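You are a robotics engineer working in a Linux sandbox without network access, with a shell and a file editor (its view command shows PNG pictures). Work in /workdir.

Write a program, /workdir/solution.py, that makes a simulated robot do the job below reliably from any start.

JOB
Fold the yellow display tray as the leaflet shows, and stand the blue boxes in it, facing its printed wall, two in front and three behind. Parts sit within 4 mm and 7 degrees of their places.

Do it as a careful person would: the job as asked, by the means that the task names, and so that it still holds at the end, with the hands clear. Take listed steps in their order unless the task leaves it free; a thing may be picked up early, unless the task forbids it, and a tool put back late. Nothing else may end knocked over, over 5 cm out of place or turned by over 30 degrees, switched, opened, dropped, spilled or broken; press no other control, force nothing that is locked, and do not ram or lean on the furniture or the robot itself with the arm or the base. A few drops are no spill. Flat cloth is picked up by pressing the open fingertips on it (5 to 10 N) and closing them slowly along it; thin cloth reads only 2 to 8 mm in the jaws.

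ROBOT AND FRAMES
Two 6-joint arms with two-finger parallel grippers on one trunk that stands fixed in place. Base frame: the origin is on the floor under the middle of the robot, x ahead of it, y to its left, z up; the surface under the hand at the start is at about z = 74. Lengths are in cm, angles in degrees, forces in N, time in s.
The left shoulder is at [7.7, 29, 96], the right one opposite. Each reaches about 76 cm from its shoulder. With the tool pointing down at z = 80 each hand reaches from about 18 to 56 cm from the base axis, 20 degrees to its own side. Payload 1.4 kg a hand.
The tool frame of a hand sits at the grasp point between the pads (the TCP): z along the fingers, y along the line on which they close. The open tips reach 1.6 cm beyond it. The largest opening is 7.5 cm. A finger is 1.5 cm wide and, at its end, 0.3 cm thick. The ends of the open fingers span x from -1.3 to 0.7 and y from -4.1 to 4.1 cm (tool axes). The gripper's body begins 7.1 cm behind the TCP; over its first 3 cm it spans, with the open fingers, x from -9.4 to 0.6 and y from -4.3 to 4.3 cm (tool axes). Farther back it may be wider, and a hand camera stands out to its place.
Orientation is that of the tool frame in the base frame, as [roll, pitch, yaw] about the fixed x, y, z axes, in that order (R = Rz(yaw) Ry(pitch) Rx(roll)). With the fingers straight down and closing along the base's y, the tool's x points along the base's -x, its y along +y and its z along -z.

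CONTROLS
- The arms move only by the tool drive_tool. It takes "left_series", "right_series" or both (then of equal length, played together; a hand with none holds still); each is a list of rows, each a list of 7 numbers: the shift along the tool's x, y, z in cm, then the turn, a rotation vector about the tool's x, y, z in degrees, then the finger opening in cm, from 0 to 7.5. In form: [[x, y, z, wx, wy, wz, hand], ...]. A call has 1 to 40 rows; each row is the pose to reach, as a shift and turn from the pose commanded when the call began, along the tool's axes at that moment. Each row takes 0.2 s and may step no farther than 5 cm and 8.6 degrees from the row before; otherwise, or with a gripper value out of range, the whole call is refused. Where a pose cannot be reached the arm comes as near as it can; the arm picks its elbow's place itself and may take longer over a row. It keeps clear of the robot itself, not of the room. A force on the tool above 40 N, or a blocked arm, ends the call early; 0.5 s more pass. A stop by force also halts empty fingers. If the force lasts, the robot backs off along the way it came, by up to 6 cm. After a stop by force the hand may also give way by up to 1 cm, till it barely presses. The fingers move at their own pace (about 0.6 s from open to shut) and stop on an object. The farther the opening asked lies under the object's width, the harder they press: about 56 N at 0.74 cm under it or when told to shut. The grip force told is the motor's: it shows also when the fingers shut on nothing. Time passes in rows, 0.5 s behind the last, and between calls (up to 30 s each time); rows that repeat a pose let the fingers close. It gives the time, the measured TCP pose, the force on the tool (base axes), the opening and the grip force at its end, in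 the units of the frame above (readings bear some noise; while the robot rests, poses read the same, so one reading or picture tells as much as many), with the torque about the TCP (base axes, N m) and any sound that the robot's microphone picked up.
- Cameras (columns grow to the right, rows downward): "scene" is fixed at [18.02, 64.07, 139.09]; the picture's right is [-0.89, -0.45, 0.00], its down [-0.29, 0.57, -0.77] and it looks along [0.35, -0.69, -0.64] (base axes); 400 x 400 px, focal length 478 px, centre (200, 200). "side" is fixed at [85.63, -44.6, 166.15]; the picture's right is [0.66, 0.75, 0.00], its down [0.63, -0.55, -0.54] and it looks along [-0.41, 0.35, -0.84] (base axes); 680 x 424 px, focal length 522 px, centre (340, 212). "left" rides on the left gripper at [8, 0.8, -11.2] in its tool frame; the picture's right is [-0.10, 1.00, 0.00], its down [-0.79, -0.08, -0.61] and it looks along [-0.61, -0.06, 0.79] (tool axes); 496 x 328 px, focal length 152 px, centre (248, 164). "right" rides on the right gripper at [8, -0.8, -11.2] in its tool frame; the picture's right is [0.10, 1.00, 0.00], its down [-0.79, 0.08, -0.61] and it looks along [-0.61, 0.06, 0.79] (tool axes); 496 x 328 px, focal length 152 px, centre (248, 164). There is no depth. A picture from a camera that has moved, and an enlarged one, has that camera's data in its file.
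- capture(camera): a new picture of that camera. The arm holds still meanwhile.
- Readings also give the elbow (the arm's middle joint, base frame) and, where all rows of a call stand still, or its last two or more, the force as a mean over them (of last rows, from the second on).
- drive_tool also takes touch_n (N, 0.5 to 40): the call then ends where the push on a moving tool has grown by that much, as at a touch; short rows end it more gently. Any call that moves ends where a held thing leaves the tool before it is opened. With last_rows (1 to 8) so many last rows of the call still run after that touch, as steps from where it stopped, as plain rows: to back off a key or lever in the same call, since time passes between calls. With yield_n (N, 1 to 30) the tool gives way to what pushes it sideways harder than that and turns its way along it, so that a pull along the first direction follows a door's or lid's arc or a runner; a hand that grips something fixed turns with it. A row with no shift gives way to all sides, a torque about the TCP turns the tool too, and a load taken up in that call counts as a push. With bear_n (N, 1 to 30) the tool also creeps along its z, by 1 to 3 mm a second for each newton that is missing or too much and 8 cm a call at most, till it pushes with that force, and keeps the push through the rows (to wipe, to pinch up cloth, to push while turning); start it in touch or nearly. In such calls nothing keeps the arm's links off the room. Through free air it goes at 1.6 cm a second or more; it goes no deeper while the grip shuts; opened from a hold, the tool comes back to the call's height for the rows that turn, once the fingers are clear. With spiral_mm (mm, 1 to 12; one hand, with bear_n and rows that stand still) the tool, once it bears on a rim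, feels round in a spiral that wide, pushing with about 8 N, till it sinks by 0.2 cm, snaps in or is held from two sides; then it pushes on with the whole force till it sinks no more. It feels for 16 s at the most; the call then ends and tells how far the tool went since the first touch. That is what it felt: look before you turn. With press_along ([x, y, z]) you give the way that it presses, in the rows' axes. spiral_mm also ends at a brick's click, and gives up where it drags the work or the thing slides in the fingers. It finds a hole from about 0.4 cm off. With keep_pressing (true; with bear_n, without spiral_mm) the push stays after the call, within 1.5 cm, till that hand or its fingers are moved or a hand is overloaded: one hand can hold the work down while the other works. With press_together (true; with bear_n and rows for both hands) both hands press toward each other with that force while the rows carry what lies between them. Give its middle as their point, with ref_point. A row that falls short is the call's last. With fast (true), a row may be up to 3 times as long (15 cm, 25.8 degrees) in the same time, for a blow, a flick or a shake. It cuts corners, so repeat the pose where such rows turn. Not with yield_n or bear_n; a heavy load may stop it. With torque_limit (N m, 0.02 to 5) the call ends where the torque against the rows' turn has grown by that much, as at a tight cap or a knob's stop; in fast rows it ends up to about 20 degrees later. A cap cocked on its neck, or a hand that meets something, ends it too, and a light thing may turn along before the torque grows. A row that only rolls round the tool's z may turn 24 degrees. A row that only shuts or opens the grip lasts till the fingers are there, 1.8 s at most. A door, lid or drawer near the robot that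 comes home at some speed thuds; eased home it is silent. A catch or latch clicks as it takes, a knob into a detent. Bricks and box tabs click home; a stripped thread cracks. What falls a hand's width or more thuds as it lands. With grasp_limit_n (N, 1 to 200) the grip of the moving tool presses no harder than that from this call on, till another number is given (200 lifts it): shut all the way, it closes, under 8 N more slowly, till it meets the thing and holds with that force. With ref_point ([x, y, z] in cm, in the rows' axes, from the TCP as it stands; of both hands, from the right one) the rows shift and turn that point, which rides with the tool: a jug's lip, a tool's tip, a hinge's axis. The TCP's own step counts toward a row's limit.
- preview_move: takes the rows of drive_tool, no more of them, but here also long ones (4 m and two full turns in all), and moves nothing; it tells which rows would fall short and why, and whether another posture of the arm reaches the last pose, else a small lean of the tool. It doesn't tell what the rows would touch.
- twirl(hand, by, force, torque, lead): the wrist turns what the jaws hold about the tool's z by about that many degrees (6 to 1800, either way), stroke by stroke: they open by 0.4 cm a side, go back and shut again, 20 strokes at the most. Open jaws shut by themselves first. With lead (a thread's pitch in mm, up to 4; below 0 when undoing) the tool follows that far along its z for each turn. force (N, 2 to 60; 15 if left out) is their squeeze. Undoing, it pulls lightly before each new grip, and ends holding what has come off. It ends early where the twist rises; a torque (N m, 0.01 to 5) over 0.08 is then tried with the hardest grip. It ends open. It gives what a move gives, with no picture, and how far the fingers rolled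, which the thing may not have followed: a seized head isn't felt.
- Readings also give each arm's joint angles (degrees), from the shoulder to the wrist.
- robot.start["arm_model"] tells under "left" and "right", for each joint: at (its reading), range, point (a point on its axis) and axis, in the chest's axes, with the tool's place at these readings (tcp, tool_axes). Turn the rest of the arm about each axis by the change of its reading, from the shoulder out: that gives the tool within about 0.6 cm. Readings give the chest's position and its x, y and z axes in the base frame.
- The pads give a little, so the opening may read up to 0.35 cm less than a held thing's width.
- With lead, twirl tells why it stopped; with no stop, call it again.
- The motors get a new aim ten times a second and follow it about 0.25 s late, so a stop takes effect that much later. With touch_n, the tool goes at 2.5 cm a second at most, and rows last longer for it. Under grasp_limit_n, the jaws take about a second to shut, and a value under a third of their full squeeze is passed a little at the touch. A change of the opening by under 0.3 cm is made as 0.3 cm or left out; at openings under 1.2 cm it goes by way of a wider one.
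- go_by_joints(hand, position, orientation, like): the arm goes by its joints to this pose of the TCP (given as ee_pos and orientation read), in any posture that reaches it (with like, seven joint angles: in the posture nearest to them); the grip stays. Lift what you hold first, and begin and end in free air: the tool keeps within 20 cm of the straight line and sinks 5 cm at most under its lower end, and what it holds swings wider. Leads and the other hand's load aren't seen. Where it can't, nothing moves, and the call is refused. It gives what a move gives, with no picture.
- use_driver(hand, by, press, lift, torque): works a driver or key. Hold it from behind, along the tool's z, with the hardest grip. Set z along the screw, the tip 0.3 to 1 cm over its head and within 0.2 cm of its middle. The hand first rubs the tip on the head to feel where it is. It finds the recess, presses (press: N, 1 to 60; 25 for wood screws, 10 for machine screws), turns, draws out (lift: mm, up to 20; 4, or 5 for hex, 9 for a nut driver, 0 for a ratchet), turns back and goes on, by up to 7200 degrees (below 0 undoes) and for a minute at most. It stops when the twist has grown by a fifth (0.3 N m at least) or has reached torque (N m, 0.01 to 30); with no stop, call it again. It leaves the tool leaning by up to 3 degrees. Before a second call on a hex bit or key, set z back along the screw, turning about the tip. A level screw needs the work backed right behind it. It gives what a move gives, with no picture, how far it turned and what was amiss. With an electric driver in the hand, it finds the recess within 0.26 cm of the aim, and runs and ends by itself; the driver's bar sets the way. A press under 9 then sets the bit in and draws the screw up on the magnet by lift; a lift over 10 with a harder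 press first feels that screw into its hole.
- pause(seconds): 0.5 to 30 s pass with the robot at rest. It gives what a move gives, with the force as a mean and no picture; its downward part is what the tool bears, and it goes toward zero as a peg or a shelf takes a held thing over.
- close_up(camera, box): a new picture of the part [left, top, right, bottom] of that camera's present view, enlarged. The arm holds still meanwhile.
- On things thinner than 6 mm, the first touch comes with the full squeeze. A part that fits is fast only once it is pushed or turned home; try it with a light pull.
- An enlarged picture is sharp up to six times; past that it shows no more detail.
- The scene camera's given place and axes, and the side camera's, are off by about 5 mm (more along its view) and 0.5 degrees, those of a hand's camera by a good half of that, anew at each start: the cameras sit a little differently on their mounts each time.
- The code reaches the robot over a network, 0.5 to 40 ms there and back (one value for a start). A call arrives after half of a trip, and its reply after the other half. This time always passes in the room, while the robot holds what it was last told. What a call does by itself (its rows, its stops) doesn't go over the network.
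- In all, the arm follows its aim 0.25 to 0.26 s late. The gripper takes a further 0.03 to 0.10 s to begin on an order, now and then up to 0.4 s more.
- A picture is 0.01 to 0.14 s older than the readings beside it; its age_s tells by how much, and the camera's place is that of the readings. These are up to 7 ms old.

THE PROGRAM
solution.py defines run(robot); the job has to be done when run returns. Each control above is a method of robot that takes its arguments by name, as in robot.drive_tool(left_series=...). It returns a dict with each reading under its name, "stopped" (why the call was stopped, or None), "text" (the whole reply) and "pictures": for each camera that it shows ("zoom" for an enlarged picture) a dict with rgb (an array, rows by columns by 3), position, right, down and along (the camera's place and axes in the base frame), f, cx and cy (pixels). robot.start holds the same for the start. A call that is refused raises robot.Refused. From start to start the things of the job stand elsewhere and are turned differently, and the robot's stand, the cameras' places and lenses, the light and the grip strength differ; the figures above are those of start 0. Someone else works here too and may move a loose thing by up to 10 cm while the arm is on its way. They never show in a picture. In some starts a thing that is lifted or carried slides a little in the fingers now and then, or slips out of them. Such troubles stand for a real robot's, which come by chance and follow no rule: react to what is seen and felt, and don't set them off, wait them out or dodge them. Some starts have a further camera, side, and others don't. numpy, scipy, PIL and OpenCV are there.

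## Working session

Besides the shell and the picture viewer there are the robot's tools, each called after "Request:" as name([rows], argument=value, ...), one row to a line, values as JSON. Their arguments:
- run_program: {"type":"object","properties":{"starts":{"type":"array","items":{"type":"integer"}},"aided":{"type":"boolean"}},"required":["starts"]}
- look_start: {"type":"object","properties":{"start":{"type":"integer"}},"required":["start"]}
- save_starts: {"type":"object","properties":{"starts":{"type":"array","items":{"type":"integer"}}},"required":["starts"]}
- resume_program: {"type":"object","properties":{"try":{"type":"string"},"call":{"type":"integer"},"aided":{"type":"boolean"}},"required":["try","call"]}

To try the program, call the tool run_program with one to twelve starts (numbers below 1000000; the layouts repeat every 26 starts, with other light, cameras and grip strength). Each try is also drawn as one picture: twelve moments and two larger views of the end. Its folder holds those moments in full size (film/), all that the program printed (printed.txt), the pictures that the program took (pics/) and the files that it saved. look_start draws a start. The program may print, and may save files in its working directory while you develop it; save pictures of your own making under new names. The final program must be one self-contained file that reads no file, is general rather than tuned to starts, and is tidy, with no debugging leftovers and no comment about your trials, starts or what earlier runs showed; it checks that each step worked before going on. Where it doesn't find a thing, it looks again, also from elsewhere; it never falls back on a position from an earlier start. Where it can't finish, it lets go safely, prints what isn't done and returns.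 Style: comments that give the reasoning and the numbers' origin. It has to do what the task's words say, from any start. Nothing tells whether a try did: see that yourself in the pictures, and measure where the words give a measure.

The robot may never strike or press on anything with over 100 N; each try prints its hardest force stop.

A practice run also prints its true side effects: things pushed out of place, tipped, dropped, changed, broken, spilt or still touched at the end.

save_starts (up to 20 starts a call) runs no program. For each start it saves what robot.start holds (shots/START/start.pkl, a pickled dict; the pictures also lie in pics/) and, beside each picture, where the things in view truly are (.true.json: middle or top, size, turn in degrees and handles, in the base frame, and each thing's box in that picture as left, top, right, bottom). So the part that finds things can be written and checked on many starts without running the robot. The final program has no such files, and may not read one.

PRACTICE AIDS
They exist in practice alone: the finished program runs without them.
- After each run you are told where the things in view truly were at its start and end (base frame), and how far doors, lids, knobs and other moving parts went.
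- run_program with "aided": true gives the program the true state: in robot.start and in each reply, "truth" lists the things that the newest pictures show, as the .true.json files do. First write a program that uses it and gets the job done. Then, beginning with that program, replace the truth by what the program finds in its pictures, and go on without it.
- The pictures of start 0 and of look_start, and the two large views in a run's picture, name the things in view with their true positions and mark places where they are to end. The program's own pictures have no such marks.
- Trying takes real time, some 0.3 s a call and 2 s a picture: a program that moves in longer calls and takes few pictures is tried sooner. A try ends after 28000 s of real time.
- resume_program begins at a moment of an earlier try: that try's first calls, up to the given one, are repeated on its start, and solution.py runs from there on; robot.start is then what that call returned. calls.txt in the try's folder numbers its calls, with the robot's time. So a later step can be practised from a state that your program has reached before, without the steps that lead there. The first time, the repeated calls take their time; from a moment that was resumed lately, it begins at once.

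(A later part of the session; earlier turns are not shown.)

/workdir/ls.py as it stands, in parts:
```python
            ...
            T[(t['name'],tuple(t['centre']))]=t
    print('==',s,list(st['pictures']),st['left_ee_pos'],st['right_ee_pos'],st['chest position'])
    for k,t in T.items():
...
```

```bash
cd /workdir; ls runs; python3 - <<'E'
import numpy as np
from PIL import Image
ims=[np.array(Image.open(f'runs/006_start9/z_{n}.png').resize((600,600),Image.LANCZOS)) for n in 'abcdef']
Image.fromarray(np.vstack([np.hstack(ims[i*3:i*3+3]) for i in range(2)])).save('/workdir/pics/m.png')
E
```

```text
003_start5
004_start8
005_start9
006_start9
```

View /workdir/pics/m.png

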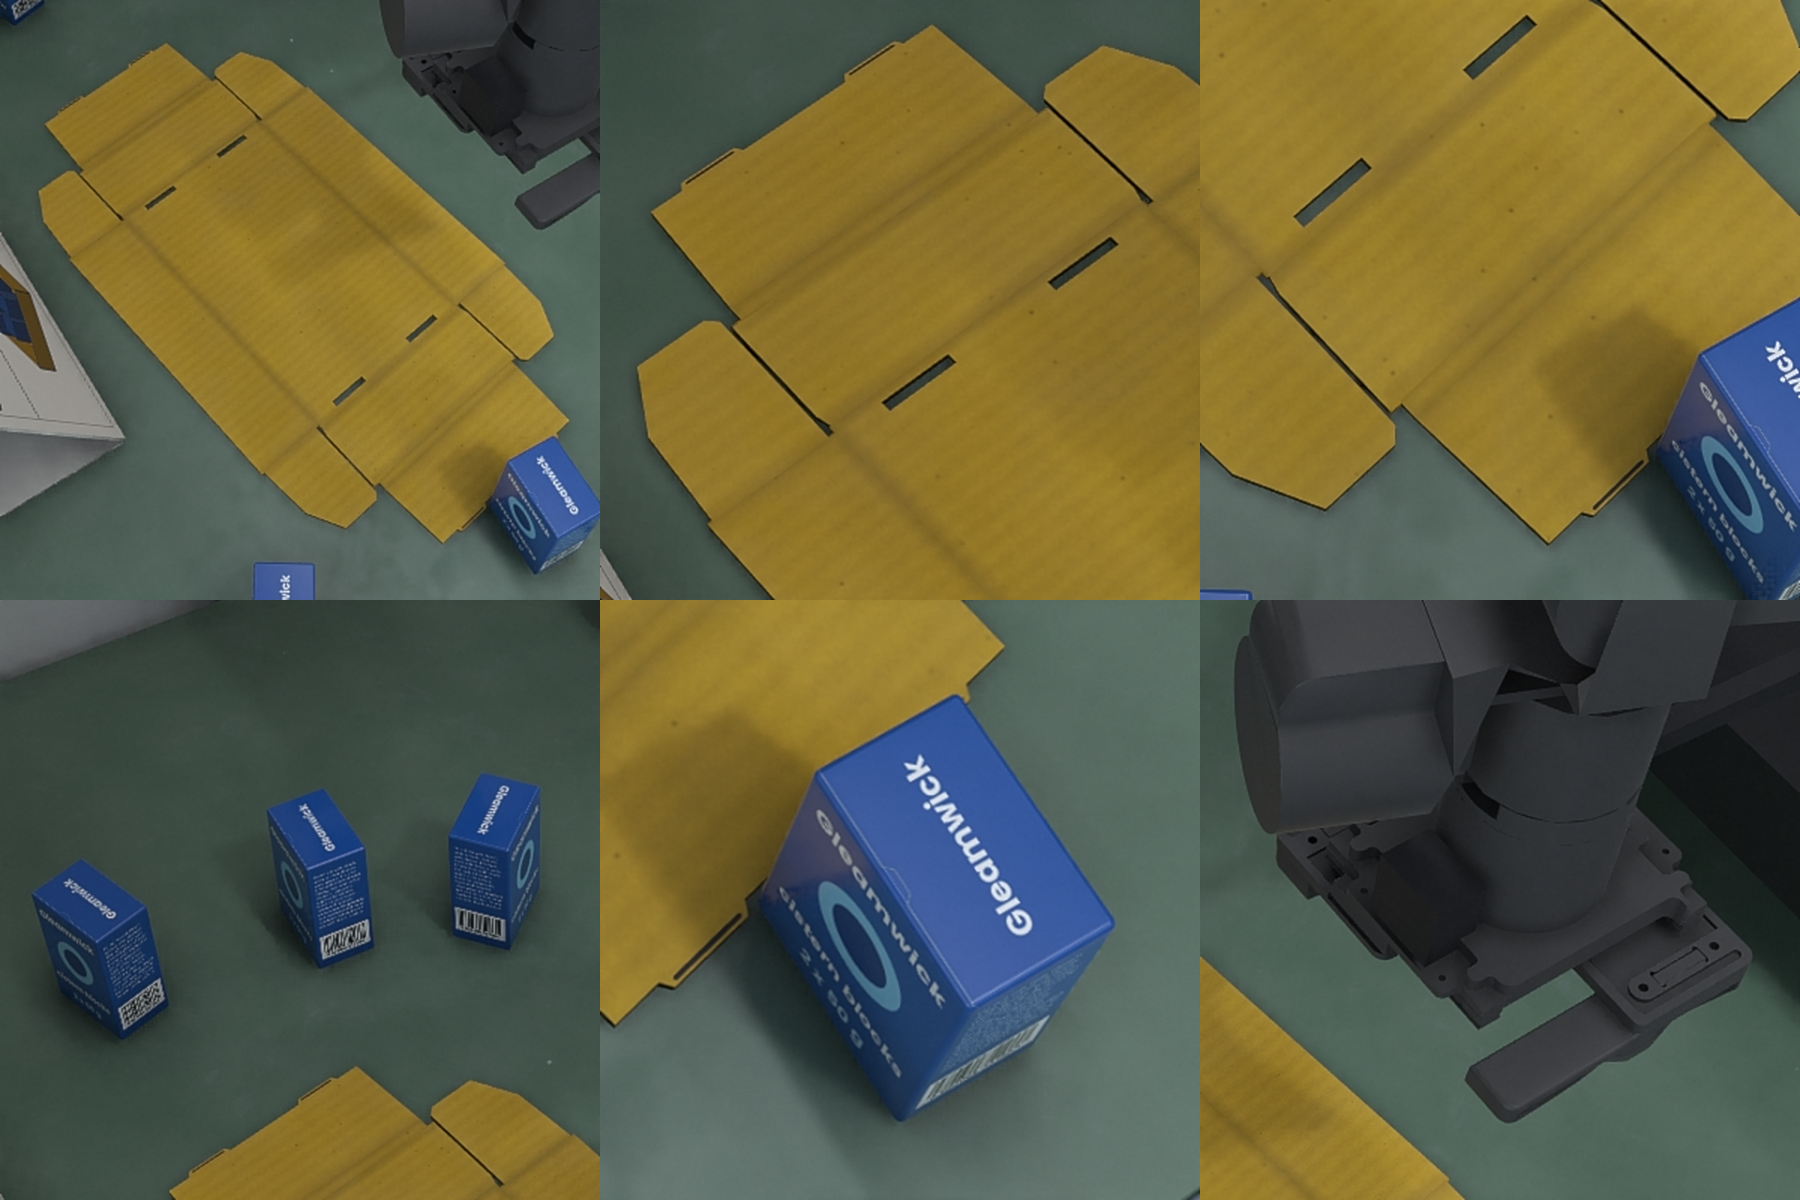

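```bash
cd /workdir; python3 -c "
import pkgutil;print([m.name for m in pkgutil.iter_modules() if 'site-packages' in str(m.module_finder)])
import cv2,scipy,numpy;print(cv2.__version__,scipy.__version__,numpy.__version__)"; which gcc g++ cc
cat > dev.py <<'E'
import numpy as np,cv2,pickle,json,glob
from PIL import Image
def proj(p,P):
    d=np.asarray(P,float)-p['position']
    z=d@p['along']
    return np.stack([p['cx']+p['f']*(d@p['right'])/z,p['cy']+p['f']*(d@p['down'])/z],-1)
def ortho(p,c,yaw,w,h,S,z):
    u,v=np.meshgrid((np.arange(int(w*S))+.5)/S-w/2,h/2-(np.arange(int(h*S))+.5)/S)
    a=np.radians(yaw)
    P=np.stack([c[0]+u*np.cos(a)-v*np.sin(a),c[1]+u*np.sin(a)+v*np.cos(a),u*0+z],-1)
    q=(proj(p,P)-.5).astype(np.float32)
    return cv2.remap(p['rgb'],q[...,0],q[...,1],cv2.INTER_CUBIC)
def start(s): return pickle.load(open(f'/workdir/shots/{s}/start.pkl','rb'))
def truth(s):
    T={}
    for f in glob.glob(f'/workdir/shots/{s}/pics/*.true.json'):
        for t in json.load(open(f))['things']: T[(t['name'],tuple(t['centre']))]=t
    return list(T.values())
def grid(ims,n,name='/workdir/pics/m.png',w=None):
    if w: ims=[cv2.resize(i,(w,int(i.shape[0]*w/i.shape[1])),interpolation=cv2.INTER_AREA if w<i.shape[1] else cv2.INTER_CUBIC) for i in ims]
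    H=max(i.shape[0] for i in ims);W=max(i.shape[1] for i in ims)
    o=np.zeros((H*((len(ims)+n-1)//n),W*n,3),np.uint8)
    for k,i in enumerate(ims): o[k//n*H:k//n*H+i.shape[0],k%n*W:k%n*W+i.shape[1]]=i[...,:3]
    Image.fromarray(o).save(name)
E
python3 - <<'E'
from dev import *
L=pickle.load(open('runs/006_start9/z.pkl','rb'))
S=30
o=ortho(L[0],(49.8,5.2),-80,50,28,S,74.25)
m=((o[...,0].astype(int)-o[...,2])>45).astype(np.uint8)
cs,_=cv2.findContours(m,cv2.RETR_LIST,cv2.CHAIN_APPROX_NONE)
for c in cs:
    if len(c)>60:
        a=cv2.approxPolyDP(c,2.5,True)[:,0]
        print([(round(float((x+.5)/S-25),2),round(float(14-(y+.5)/S),2)) for x,y in a])
Image.fromarray(o).save('pics/m2.png')
ims=[]
for s in range(26):
    st=start(s)
    o=ortho(st['pictures']['scene'],(55,0),-90,130,90,2.4,74)
    for x in range(20,100,10): cv2.line(o,(0,int((100-x)*2.4)),(6,int((100-x)*2.4)),(255,255,255))
    cv2.putText(o,str(s),(10,15),0,.5,(255,0,0))
    ims.append(o)
grid(ims[:25],5)
E
```

```text
['OpenGL', 'PIL', 'absl', 'etils', 'fsspec', 'glfw', 'importlib_resources', 'mujoco', 'numpy', 'scipy', 'typing_extensions', 'zipp']
4.12.0 1.16.1 2.3.5
[(-10.38, -1.88), (-10.05, -2.02), (-10.05, -4.48), (-10.18, -4.65), (-10.42, -4.58), (-10.48, -2.02)]
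[(11.12, -1.78), (11.38, -1.98), (11.42, -4.32), (11.25, -4.55), (11.02, -4.45), (10.95, -4.18), (10.95, -2.05)]
[(-10.38, 5.45), (-10.08, 5.28), (-10.05, 4.72), (-10.08, 2.78), (-10.25, 2.62), (-10.52, 2.82), (-10.55, 5.22)]
[(11.05, 5.52), (11.22, 5.52), (11.35, 5.32), (11.38, 3.28), (11.25, 2.78), (11.08, 2.78), (10.95, 2.98), (10.95, 5.38)]
[(22.95, 6.65), (22.78, 6.88), (17.35, 7.22), (17.12, 7.65), (17.72, 7.85), (17.98, 8.22), (17.98, 10.85), (17.78, 11.08), (15.38, 12.28), (11.65, 12.52), (11.32, 12.72), (-9.82, 12.65), (-10.58, 12.62), (-10.95, 12.38), (-14.62, 12.12), (-16.88, 10.95), (-17.15, 10.68), (-17.15, 8.08), (-16.88, 7.72), (-16.35, 7.48), (-16.52, 7.02), (-21.95, 6.68), (-22.08, 6.55), (-22.08, 5.48), (-22.35, 5.08), (-22.22, 2.82), (-22.02, 2.52), (-21.92, 1.68), (-21.08, -0.58), (-21.88, -4.18), (-22.18, -4.55), (-22.05, -4.88), (-22.05, -5.92), (-21.88, -6.08), (-16.48, -6.35), (-16.32, -6.78), (-16.85, -7.02), (-17.08, -7.32), (-17.05, -10.05), (-16.75, -10.32), (-14.52, -11.45), (-10.95, -11.65), (-10.42, -11.88), (11.22, -11.75), (11.85, -11.48), (15.55, -11.25), (17.98, -9.92), (18.02, -7.32), (17.75, -6.88), (17.18, -6.55), (17.35, -6.15), (22.72, -5.82), (22.95, -5.62), (22.95, -4.65), (23.18, -4.15), (23.18, -2.02), (22.95, -1.55), (22.95, 2.75), (23.15, 3.02), (23.15, 5.28), (22.95, 5.65)]which: no gcc in (/usr/local/sbin:/usr/local/bin:/usr/sbin:/usr/bin:/sbin:/bin)
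which: no g++ in (/usr/local/sbin:/usr/local/bin:/usr/sbin:/usr/bin:/sbin:/bin)
which: no cc in (/usr/local/sbin:/usr/local/bin:/usr/sbin:/usr/bin:/sbin:/bin)
```

View /workdir/pics/m.png

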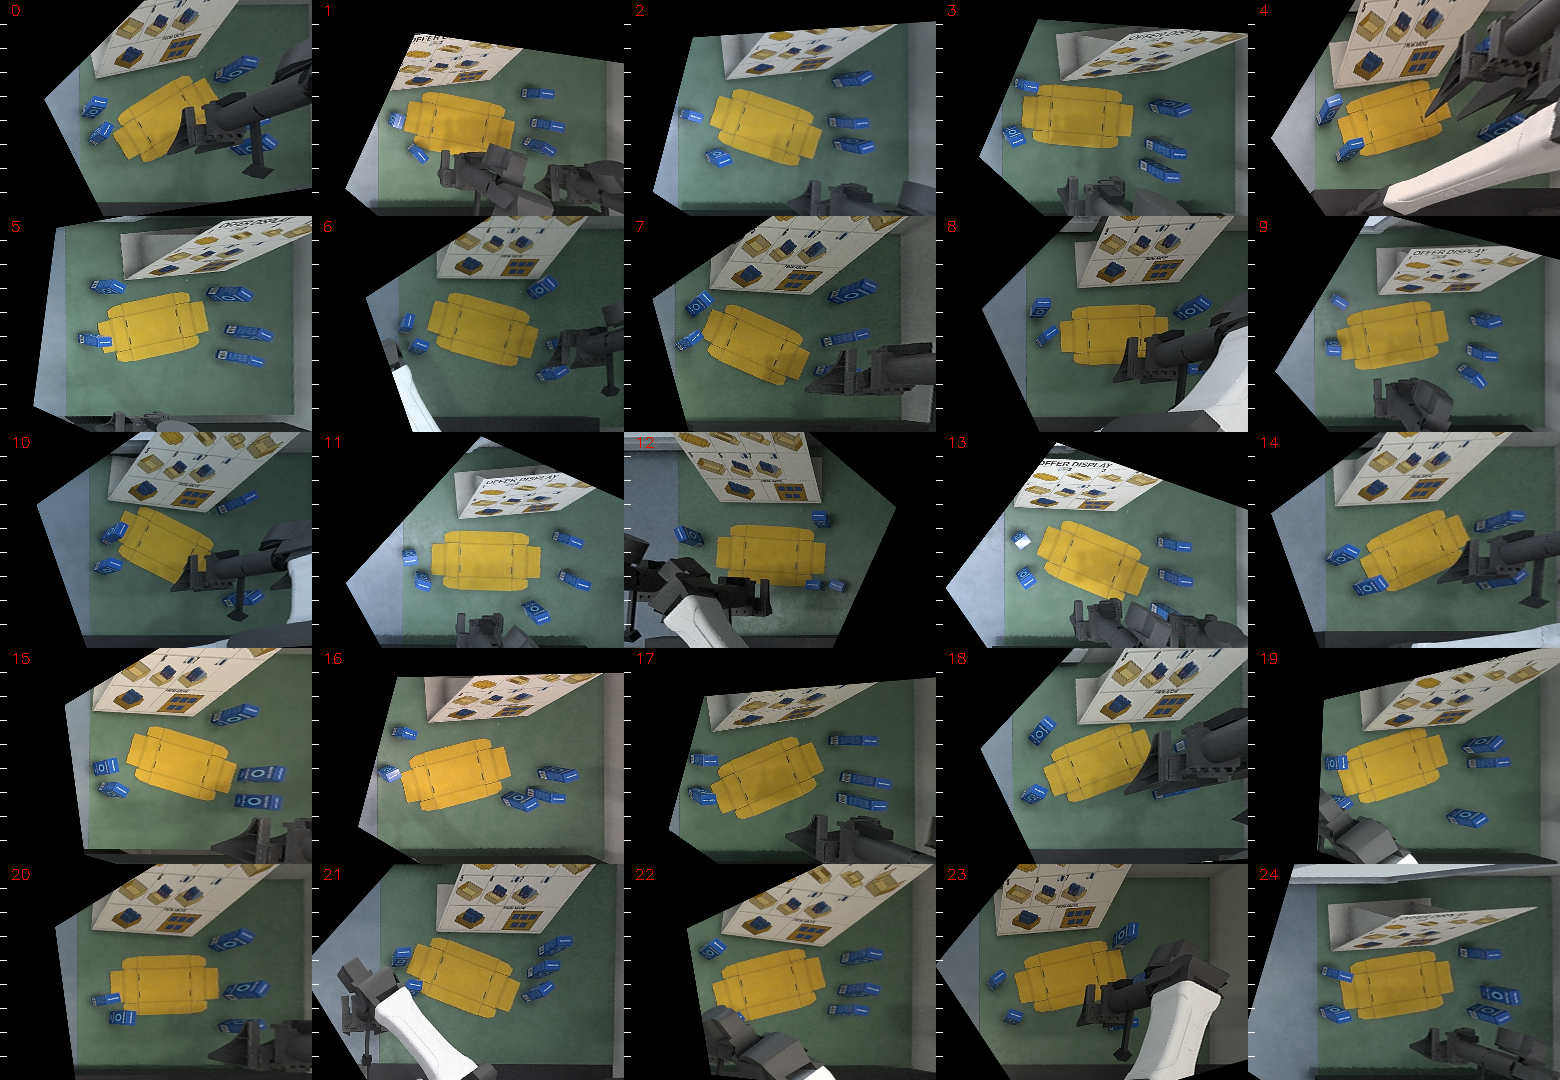

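```bash
cd /workdir; mkdir -p src
cat > src/kin.py <<'E'
import numpy as np
from scipy.spatial.transform import Rotation as Rot

def rot(axis, deg):
    a = np.asarray(axis, float)
    return Rot.from_rotvec(a / np.linalg.norm(a) * np.radians(deg)).as_matrix()
def rpy(R): return [float(v) for v in Rot.from_matrix(R).as_euler('xyz', degrees=True)]
def from_rpy(a): return Rot.from_euler('xyz', a, degrees=True).as_matrix()
def rotvec(R): return Rot.from_matrix(R).as_rotvec(degrees=True)
X, Y, Z = np.eye(3)
DOWN = np.diag([-1., 1., -1.])
def ori(heading, tilt=0., spin=0.):
    """fingers lean towards heading by tilt; spin about the tool's own z (ccw from above)"""
    return rot(Z, heading) @ rot(Y, -tilt) @ rot(Z, spin) @ DOWN

class Chain:
    J = [0, 1, 3, 4, 5, 6]
    def __init__(s, m, chest):
        s.q0 = np.array(m['at'])[s.J]
        s.lim = np.array(m['range'])[s.J]
        s.pt = np.array(m['point'])[s.J] + chest
        s.ax = np.array(m['axis'])[s.J]
        s.ax /= np.linalg.norm(s.ax, axis=1)[:, None]
        s.tcp = np.array(m['tcp']) + chest
        s.R = Rot.from_matrix(np.array(m['tool_axes']).T).as_matrix()
    def fk(s, q, full=False):
        R, t = np.eye(3), np.zeros(3)
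        pts, axs = [], []
        Rs = Rot.from_rotvec(s.ax * np.radians(q - s.q0)[:, None]).as_matrix()
        for i in range(6):
            pts.append(R @ s.pt[i] + t); axs.append(R @ s.ax[i])
            t = t + R @ (s.pt[i] - Rs[i] @ s.pt[i]); R = R @ Rs[i]
        p = R @ s.tcp + t
        return (p, R @ s.R, np.array(pts), np.array(axs)) if full else (p, R @ s.R)
    def ik(s, p, R, q=None, n=60):
        q = np.array(s.q0 if q is None else q, float)
        for _ in range(n):
            p1, R1, pts, axs = s.fk(q, True)
            e = np.r_[p - p1, 20 * np.radians(rotvec(R @ R1.T))]
            if np.linalg.norm(e) < 0.01: break
            Jm = np.vstack([np.cross(axs, p1 - pts).T, 20 * axs.T])
            d = np.degrees(np.linalg.solve(Jm.T @ Jm + 2.0 * np.eye(6), Jm.T @ e))
            q = np.clip(q + d * min(1, 20 / np.abs(d).max()), s.lim[:, 0], s.lim[:, 1])
        return q, np.linalg.norm(e)
E
python3 - <<'E'
import sys; sys.path.insert(0,'src')
from kin import *
from dev import *
np.set_printoptions(precision=2,suppress=True,linewidth=150)
st=start(0)
for h in ['left','right']:
    c=Chain(st['arm_model'][h],st['chest position'])
    for s in [1,5,11,16]:
        s2=start(s); p,R=c.fk(np.array(s2[h+'_joint angles'])[c.J]); print(p-s2[h+'_ee_pos'],rotvec(R@from_rpy(s2[h+'_orientation']).T))
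c=Chain(st['arm_model']['left'],st['chest position'])
p,R,pts,axs=c.fk(np.array([0,0,90,90,90,0.]),True); print(p,R,pts,axs,sep='\n')
for z in [76,82,90,98]:
  for tilt in [-45,-30,-15,0,15,30,45,60]:
    ok=[r for r in range(0,80) if c.ik(np.array([6+r,30,z]),ori(0,tilt))[1]<.05]
    print(z,tilt,(ok[0],ok[-1]) if ok else None,end='; ')
  print()
E
```

```text
[ 0.03 -0.03  0.01] [-0.01 -0.07 -0.11]
[0.01 0.02 0.03] [ 0.06 -0.06 -0.01]
[ 0.02 -0.02  0.01] [-0.01  0.04 -0.01]
[ 0.01  0.02 -0.02] [ 0.05 -0.   -0.01]
[-0.   -0.03  0.  ] [0.02 0.06 0.  ]
[-0.02 -0.03 -0.02] [-0.06  0.07 -0.  ]
[-0.01 -0.03 -0.04] [-0.    0.04  0.  ]
[ 0.01 -0.04  0.01] [-0.   -0.05  0.  ]
[ 28.11  30.   104.37]
[[-1.  0.  0.]
 [ 0.  1.  0.]
 [-0.  0. -1.]]
[[  6.01  30.    91.91]
 [  8.01  30.    96.  ]
 [  8.01  29.99 122.4 ]
 [ 32.51  29.99 128.41]
 [ 36.46  30.   121.  ]
 [ 32.51  30.   117.47]]
[[ 0.  0. -1.]
 [ 0.  1.  0.]
 [ 0.  1. -0.]
 [ 0.  1.  0.]
 [ 1. -0.  0.]
 [-0. -0.  1.]]
76 -45 (0, 28); 76 -30 (0, 35); 76 -15 (0, 42); 76 0 (6, 49); 76 15 (12, 55); 76 30 (19, 61); 76 45 (25, 67); 76 60 (32, 72); 
82 -45 (0, 25); 82 -30 (0, 33); 82 -15 (0, 41); 82 0 (0, 48); 82 15 (1, 54); 82 30 (8, 61); 82 45 (22, 67); 82 60 (29, 72); 
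90 -45 (0, 18); 90 -30 (0, 26); 90 -15 (0, 36); 90 0 (0, 45); 90 15 (2, 52); 90 30 (4, 59); 90 45 (11, 65); 90 60 (18, 71); 
98 -45 None; 98 -30 None; 98 -15 (10, 23); 98 0 (7, 38); 98 15 (5, 48); 98 30 (5, 55); 98 45 (4, 62); 98 60 (13, 69); 
```

```bash
cd /workdir; cat > src/mot.py <<'E'
import pickle
from kin import *
from scipy.spatial.transform import Slerp
np.set_printoptions(precision=2,suppress=True,linewidth=170)
class Hand:
    def __init__(s, name, st):
        s.name = name
        s.chain = Chain(st['arm_model'][name], np.array(st['chest position']))
        s.p = np.array(st[name+'_ee_pos']); s.R = from_rpy(st[name+'_orientation']); s.g = min(7.5,max(0,st[name+'_grip_width']))
        s.base = s.chain.pt[0]
        s.read(st)
    def read(s, r):
        n = s.name
        if n+'_ee_pos' not in r: return
        s.mp = np.array(r[n+'_ee_pos']); s.mR = from_rpy(r[n+'_orientation'])
        s.F = np.array(r[n+'_wrist_force']); s.w = r[n+'_grip_width']; s.gf=r[n+'_grip_force']
        s.q = np.array(r[n+'_joint angles'])[Chain.J]
    def head(s,p): return np.degrees(np.arctan2(p[1]-s.base[1],p[0]-s.base[0]))
    def info(s):
        qc,_=s.chain.ik(s.p,s.R,s.q)
        return f"{s.name[0]} cmd{s.p} d{s.mp-s.p} dR{rotvec(s.mR@s.R.T).round(1)} dq{(s.q-qc).round(1)} F{s.F} w{s.w}"
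def line(a, b, step=2., turn=7.):
    (p0,R0,g0),(p1,R1,g1)=a,b
    w=rotvec(R1@R0.T)
    n=max(1,int(np.ceil(max(np.linalg.norm(np.asarray(p1)-p0)/step,np.linalg.norm(w)/turn))))
    return [(p0+(np.asarray(p1)-p0)*k/n, Rot.from_rotvec(w*k/n,degrees=True).as_matrix()@R0, g1) for k in range(1,n+1)]
class Bot:
    def __init__(s, robot):
        s.r = robot; s.log=[]
        s.L = Hand('left', robot.start); s.Rt = Hand('right', robot.start)
        s.last=robot.start
    def took(s, r):
        s.last=r
        s.L.read(r); s.Rt.read(r)
        if r.get('stopped'): print('STOP', r['stopped'])
        for l in r['text'].split('\n'):
            if 'sound' in l or 'click' in l or 'heard' in l: print('SND',l)
        return r
    def jump(s, h, p, R):
        q,e=h.chain.ik(np.array(p,float),R,h.q)
        if e>.1: print('IK short',e)
        r=s.took(s.r.go_by_joints(hand=h.name, position=[float(v) for v in p], orientation=rpy(R)))
        h.p=np.array(p,float); h.R=R
        return r
    def drive(s, paths, **kw):
        n=max(len(v) for v in paths.values())
        paths={h:v+[v[-1]]*(n-len(v)) for h,v in paths.items()}
        for i in range(0,n,40):
            a={}
            for h,v in paths.items():
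                a[h.name+'_series']=[[float(x) for x in (*(h.R.T@(np.asarray(p)-h.p)),*rotvec(h.R.T@R),g)] for p,R,g in v[i:i+40]]
            r=s.took(s.r.drive_tool(**a,**kw))
            for h,v in paths.items():
                p,h.R,h.g=v[i:i+40][-1]; h.p=np.array(p,float)
            if r.get('stopped'): break
        return r
    def move(s,h,p=None,R=None,g=None,step=2.,hold=0,**kw):
        b=(h.p if p is None else np.array(p,float),h.R if R is None else R,h.g if g is None else g)
        return s.drive({h:line((h.p,h.R,h.g),b,step)+[b]*hold},**kw)
    def keep(s,r,key,tag):
        p=dict(r['pictures'][key]); p['tag']=tag; p['truth']=r.get('truth')
        for h in (s.L,s.Rt): p[h.name+'_hand']=dict(p=h.p.copy(),R=h.R,mp=h.mp,mR=h.mR,q=h.q,F=h.F,w=h.w)
        s.log.append(p); return p
    def shot(s,cam,tag=''):
        p=s.keep(s.took(s.r.capture(camera=cam)),cam,tag); p['cam']=cam; return p
    def view(s,cam):
        if cam in('scene','side'): return s.views[cam]
        h=s.L if cam=='left' else s.Rt; k=1 if cam=='left' else -1
        return dict(position=h.mp+h.mR@[8,.8*k,-11.2],right=h.mR@[-.1*k,.995,0],down=h.mR@[-.79,-.08*k,-.61],along=h.mR@[-.61,-.06*k,.79],f=152.3,cx=248,cy=164)
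    def zoom(s,cam,P,half,tag=''):
        v=s.view(cam); d=np.asarray(P,float)-v['position']; z=d@v['along']
        u=v['cx']+v['f']*(d@v['right'])/z; w=v['cy']+v['f']*(d@v['down'])/z; r=half*v['f']/z
        W,H=2*v['cx'],2*v['cy']; r=min(r,H/2); rx=r*W/H
        u=np.clip(u,rx,W-rx); w=np.clip(w,r,H-r)
        p=s.keep(s.took(s.r.close_up(camera=cam,box=[int(u-rx),int(w-r),int(u+rx),int(w+r)])),'zoom',tag); p['cam']=cam; return p
    def init_views(s):
        s.views={}
        for c in('scene','side'):
            if c in s.r.start['pictures']: s.views[c]=s.r.start['pictures'][c]
            else:
                try: s.views[c]=s.r.capture(camera=c)['pictures'][c]
                except s.r.Refused: pass
    def save(s): pickle.dump(s.log,open('log.pkl','wb'))
    def tray(s):
        t=[t for t in s.last['truth'] if t['name']=='yellow display tray'][0]
        return np.array([*t['centre'][:2],74.]),t['yaw']
    def state(s):
        o=[]
        for t in s.last.get('truth',[]):
            if t['name']=='yellow display tray': o.insert(0,f"tray{t['centre']} yaw{t['yaw']} tilt{t['tilt']}")
            elif 'now' in t: o.append(''.join(w[0] for w in t['name'].split()[3:])+f"={t['now']:.0f}")
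        return ' '.join(o[:1]+sorted(o[1:]))
E
cat > solution.py <<'E'
import sys; sys.path.insert(0,'/workdir/src')
from mot import *
def run(robot):
    B=Bot(robot); B.init_views(); L,R=B.L,B.Rt
    B.jump(R,[30,-45,97],ori(-20,10))
    B.jump(L,[31,12,96],ori(0,0))
    for h,k,park in((L,1,[30,35,97]),(R,-1,None)):
        if k<0: B.jump(R,[35,-20,96],ori(0,10))
        for p,t,sp in [((40,6,92),15,30),((42,0,86),15,30),((42,0,86),30,30),((40,0,86),15,-30),((40,0,86),15,90),((48,-4,86),30,30),((36,0,82),0,30),((36,0,82),45,0),((40,6,92),15,30)]:
            p=np.array(p,float); p[1]=p[1]*k-(7 if k<0 else 0)
            B.move(h,p,ori(h.head(p),t,sp*k),0)
            print(h.info()); B.shot(h.name,'cal')
        B.zoom(h.name,h.mp,3,'tip')
        if park: B.move(h,park,ori(0,10))
    for sp in(0,45,90,-45):
        B.move(R,[45,-7,80],ori(30,75,sp),0)
        print(R.info())
        B.zoom('side',R.mp-R.mR[:,2]*4,9,'shape')
        B.zoom('scene',R.mp-R.mR[:,2]*4,9,'shape')
    print(B.state())
    B.save()
E
```

```text
(no output)
```

Request:
run_program(starts=[11], aided=true)

```text
start 11: the program ran to its end; ended at 57 s after 54 calls; force stops 0; side effects: none; picture: runs/007_start11/film.png
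truly, at the start (base frame, cm): yellow display tray middle [47.2, -6.9, 74.1], turned -91.0 degrees; cistern block box middle [40.4, 20.1, 78.1], turned -107.0 degrees; cistern block box middle [49.7, 25.2, 78.1], turned -81.0 degrees; cistern block box middle [28.3, -24.8, 78.1], turned -69.0 degrees; cistern block box middle [41.0, -40.0, 78.1], turned -106.0 degrees; cistern block box middle [57.0, -37.3, 78.1], turned -111.0 degrees; yellow display tray left front ear middle [38.1, 7.4, 74.1], turned to 0.0 degrees (shut 90.0, open 0.0); yellow display tray left outer wall middle [47.6, 7.1, 74.1], turned to 0.0 degrees (shut 90.0, open 0.0); yellow display tray left wall top middle [47.6, 10.1, 74.1], turned to 0.0 degrees (shut 90.0, open 0.0); yellow display tray front wall middle [37.7, -6.7, 74.1], turned to 0.0 degrees (shut 90.0, open 0.0); yellow display tray left inner wall middle [47.7, 13.0, 74.1], turned to 0.0 degrees (shut 90.0, open 0.0); yellow display tray left back ear middle [57.0, 6.9, 74.1], turned to 0.0 degrees (shut 90.0, open 0.0); yellow display tray back wall middle [56.8, -7.1, 74.1], turned to 0.0 degrees (shut 90.0, open 0.0); yellow display tray right front ear middle [37.5, -20.8, 74.1], turned to 0.0 degrees (shut 90.0, open 0.0); yellow display tray right outer wall middle [46.9, -20.9, 74.1], turned to 0.0 degrees (shut 90.0, open 0.0); yellow display tray right wall top middle [46.8, -23.9, 74.1], turned to 0.0 degrees (shut 90.0, open 0.0)
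truly, at the end (base frame, cm): yellow display tray middle [47.2, -6.9, 74.1], turned -91.0 degrees; cistern block box middle [40.4, 20.1, 78.1], turned -107.0 degrees; cistern block box middle [49.7, 25.2, 78.1], turned -81.0 degrees; cistern block box middle [28.3, -24.8, 78.1], turned -69.0 degrees; cistern block box middle [41.0, -40.0, 78.1], turned -106.0 degrees; cistern block box middle [57.0, -37.3, 78.1], turned -111.0 degrees; yellow display tray front wall middle [37.7, -6.7, 74.1], turned to 0.0 degrees (shut 90.0, open 0.0); yellow display tray back wall middle [56.8, -7.1, 74.1], turned to 0.0 degrees (shut 90.0, open 0.0); yellow display tray left outer wall middle [47.6, 7.1, 74.1], turned to 0.0 degrees (shut 90.0, open 0.0); yellow display tray right outer wall middle [46.9, -20.9, 74.1], turned to 0.0 degrees (shut 90.0, open 0.0); yellow display tray left front ear middle [38.1, 7.4, 74.1], turned to 0.0 degrees (shut 90.0, open 0.0); yellow display tray right front ear middle [37.5, -20.8, 74.1], turned to 0.0 degrees (shut 90.0, open 0.0); yellow display tray left wall top middle [47.6, 10.1, 74.1], turned to 0.0 degrees (shut 90.0, open 0.0); yellow display tray right wall top middle [46.8, -23.9, 74.1], turned to 0.0 degrees (shut 90.0, open 0.0); yellow display tray left back ear middle [57.0, 6.9, 74.1], turned to 0.0 degrees (shut 90.0, open 0.0); yellow display tray right back ear middle [56.3, -21.2, 74.1], turned to 0.0 degrees (shut 90.0, open 0.0)
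truly, parts that move: yellow display tray left front ear turns from 90 (shut) to 0 (open) degrees: 0 at the start, 0 to 0 on the way, 0 at the end; yellow display tray left outer wall turns from 90 (shut) to 0 (open) degrees: 0 at the start, 0 to 0 on the way, 0 at the end; yellow display tray left wall top turns from 90 (shut) to 0 (open) degrees: 0 at the start, 0 to 0 on the way, 0 at the end; yellow display tray front wall turns from 90 (shut) to 0 (open) degrees: 0 at the start, 0 to 0 on the way, 0 at the end; yellow display tray left inner wall turns from 90 (shut) to 0 (open) degrees: 0 at the start, 0 to 0 on the way, 0 at the end; yellow display tray left back ear turns from 90 (shut) to 0 (open) degrees: 0 at the start, 0 to 0 on the way, 0 at the end; yellow display tray back wall turns from 90 (shut) to 0 (open) degrees: 0 at the start, 0 to 0 on the way, 0 at the end; yellow display tray right front ear turns from 90 (shut) to 0 (open) degrees: 0 at the start, 0 to 0 on the way, 0 at the end
.  0. 86.] d[-0.16  0.26  0.45] dR[0.2 0.2 0.4] dq[-0.1 -0.7  0.3  0.7  0.1  0.2] F[ 0.3 -1.3  0.5] w0.0
l cmd[42.  0. 86.] d[ 0.08  0.12 -0.38] dR[0.4 0.5 0.6] dq[-0.1  0.8 -0.5  0.4  0.2  0.3] F[ 5.1 -2.7  0.7] w0.0
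l cmd[40.  0. 86.] d[0.   0.02 0.23] dR[-0.8 -0.1  0.6] dq[-0.2 -0.8  0.8 -0.7 -0.4  0.5] F[-2.5  3.1  0. ] w0.0
l cmd[40.  0. 86.] d[-0.17  0.01 -0.63] dR[ 1.   0.7 -0.8] dq[ 0.2  1.2 -0.8  0.8  0.3 -0.6] F[ 3.5 -2.4  0.4] w0.0
l cmd[48. -4. 86.] d[-0.07  0.44  0.27] dR[0.2 0.1 0.8] dq[-0.2 -0.8  0.8  0.3  0.4  0.5] F[0.9 0.6 0.1] w0.0
l cmd[36.  0. 82.] d[ 0.53 -0.29  0.71] dR[-1.3 -1.1  0.1] dq[-0.3 -1.  -0.1 -0.6 -0.2 -0.2] F[ 1.6 -0.7  0.8] w0.0
l cmd[36.  0. 82.] d[ 0.13  0.16 -0.45] dR[0.9 0.7 0.8] dq[-0.1  0.9 -0.8  0.9  0.6  0.4] F[ 3.5 -2.3 -2. ] w0.0
l cmd[40.  6. 92.] d[-0.07  0.03  0.07] dR[ 0.3 -0.8 -0.4] dq[ 0.3 -0.6  0.8 -0.7  0.6 -0.2] F[-5.   3.3 -2. ] w0.0
r cmd[ 40. -13.  92.] d[-0.42 -0.42  0.16] dR[-0.5  0.1  0. ] dq[-0.2 -1.   0.9  0.4  0.4 -0.2] F[-1.4 -0.9  0. ] w0.0
r cmd[42. -7. 86.] d[-0.31 -0.36  0.25] dR[-0.2  0.2 -0.2] dq[-0.2 -0.8  0.7  0.4  0.2  0.1] F[-4.2 -3.   0.2] w0.0
r cmd[42. -7. 86.] d[ 0.07 -0.05 -0.29] dR[-0.4  0.3 -0.2] dq[ 0.1  0.6 -0.3  0.2  0.4  0. ] F[ 4.5  1.5 -0.2] w0.0
r cmd[40. -7. 86.] d[ 0.01 -0.02  0.18] dR[ 0.8 -0.1 -0.7] dq[-0.3 -0.5  0.4 -0.4 -0.5  0.5] F[-2.9 -3.3 -0.2] w0.0
r cmd[40. -7. 86.] d[-0.26  0.14 -0.38] dR[-0.5  0.5  0.6] dq[ 0.4  0.6 -0.2  0.2  0.2 -0.3] F[ 3.4  2.4 -0.1] w0.0
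r cmd[48. -3. 86.] d[-0.11 -0.37  0.13] dR[-0.3  0.3 -1.2] dq[-0.2 -0.5  0.4  0.5  0.5  0.8] F[-5.6 -3.8 -1.4] w0.0
r cmd[36. -7. 82.] d[0.53 0.16 0.38] dR[ 0.7 -1.  -0.1] dq[-0.2 -0.4 -0.4 -0.5 -0.1 -0.2] F[-3.2 -3.7  0.3] w0.0
r cmd[36. -7. 82.] d[ 0.02 -0.15 -0.35] dR[-0.4  0.8 -0.8] dq[-0.1  0.7 -0.4  0.6  0.4  0.6] F[ 2.8  1.6 -0.9] w0.0
r cmd[ 40. -13.  92.] d[-0.14 -0.02  0.07] dR[-0.3 -0.8  0.7] dq[ 0.3 -0.9  1.  -0.8  0.5 -0.4] F[-5.3 -1.9 -1.1] w0.0
r cmd[45. -7. 80.] d[ 0.18 -0.19  0.35] dR[ 0.5  0.2 -0.8] dq[-0.2 -0.8  0.1  0.7  0.5  0.7] F[-0.1  0.   3.5] w0.0
r cmd[45. -7. 80.] d[-0.1  -0.13  0.04] dR[0.2 0.4 0. ] dq[-0.2 -0.4  0.3  0.3 -0.3  0.4] F[-0.5 -1.1  2.7] w0.0
r cmd[45. -7. 80.] d[ 0.03 -0.18 -0.43] dR[ 4.3  5.3 -2.1] dq[-0.3 -2.8  0.1  2.5 -0.2  7. ] F[0.4 0.1 3.1] w0.0
r cmd[45. -7. 80.] d[0.08 0.23 0.34] dR[ 4.6  3.4 -1.8] dq[-0.1 -0.6 -0.3  1.5  0.1  5.9] F[-0.5 -0.3  3.1] w0.0
tray[47.2, -6.9, 74.1] yaw-91.0 tilt0 bw=0 fw=0 lbe=0 lfe=0 low=0 lwt=0 rbe=0 rfe=0 row=0 rwt=0
```

```bash
cd /workdir; cat >> dev.py <<'E'
import os
def lastrun(k=-1): return '/workdir/runs/'+sorted(os.listdir('/workdir/runs'),key=lambda n:int(n.split('_')[0]))[k]
def run(n): return glob.glob(f'/workdir/runs/{n:03d}_*')[0]
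def log(n=None): return pickle.load(open((lastrun() if n is None else run(n))+'/log.pkl','rb'))
def bright(i,g=.6): return (255*(i/255.)**g).astype(np.uint8)
E
python3 - <<'E'
from dev import *
L=log()
ims=[bright(p['rgb']) for p in L if p['tag']=='shape' and p['cam']=='side']+[bright(L[i]['rgb']) for i in (1,9)]
grid(ims,2,w=680)
E
```

```text
(no output)
```

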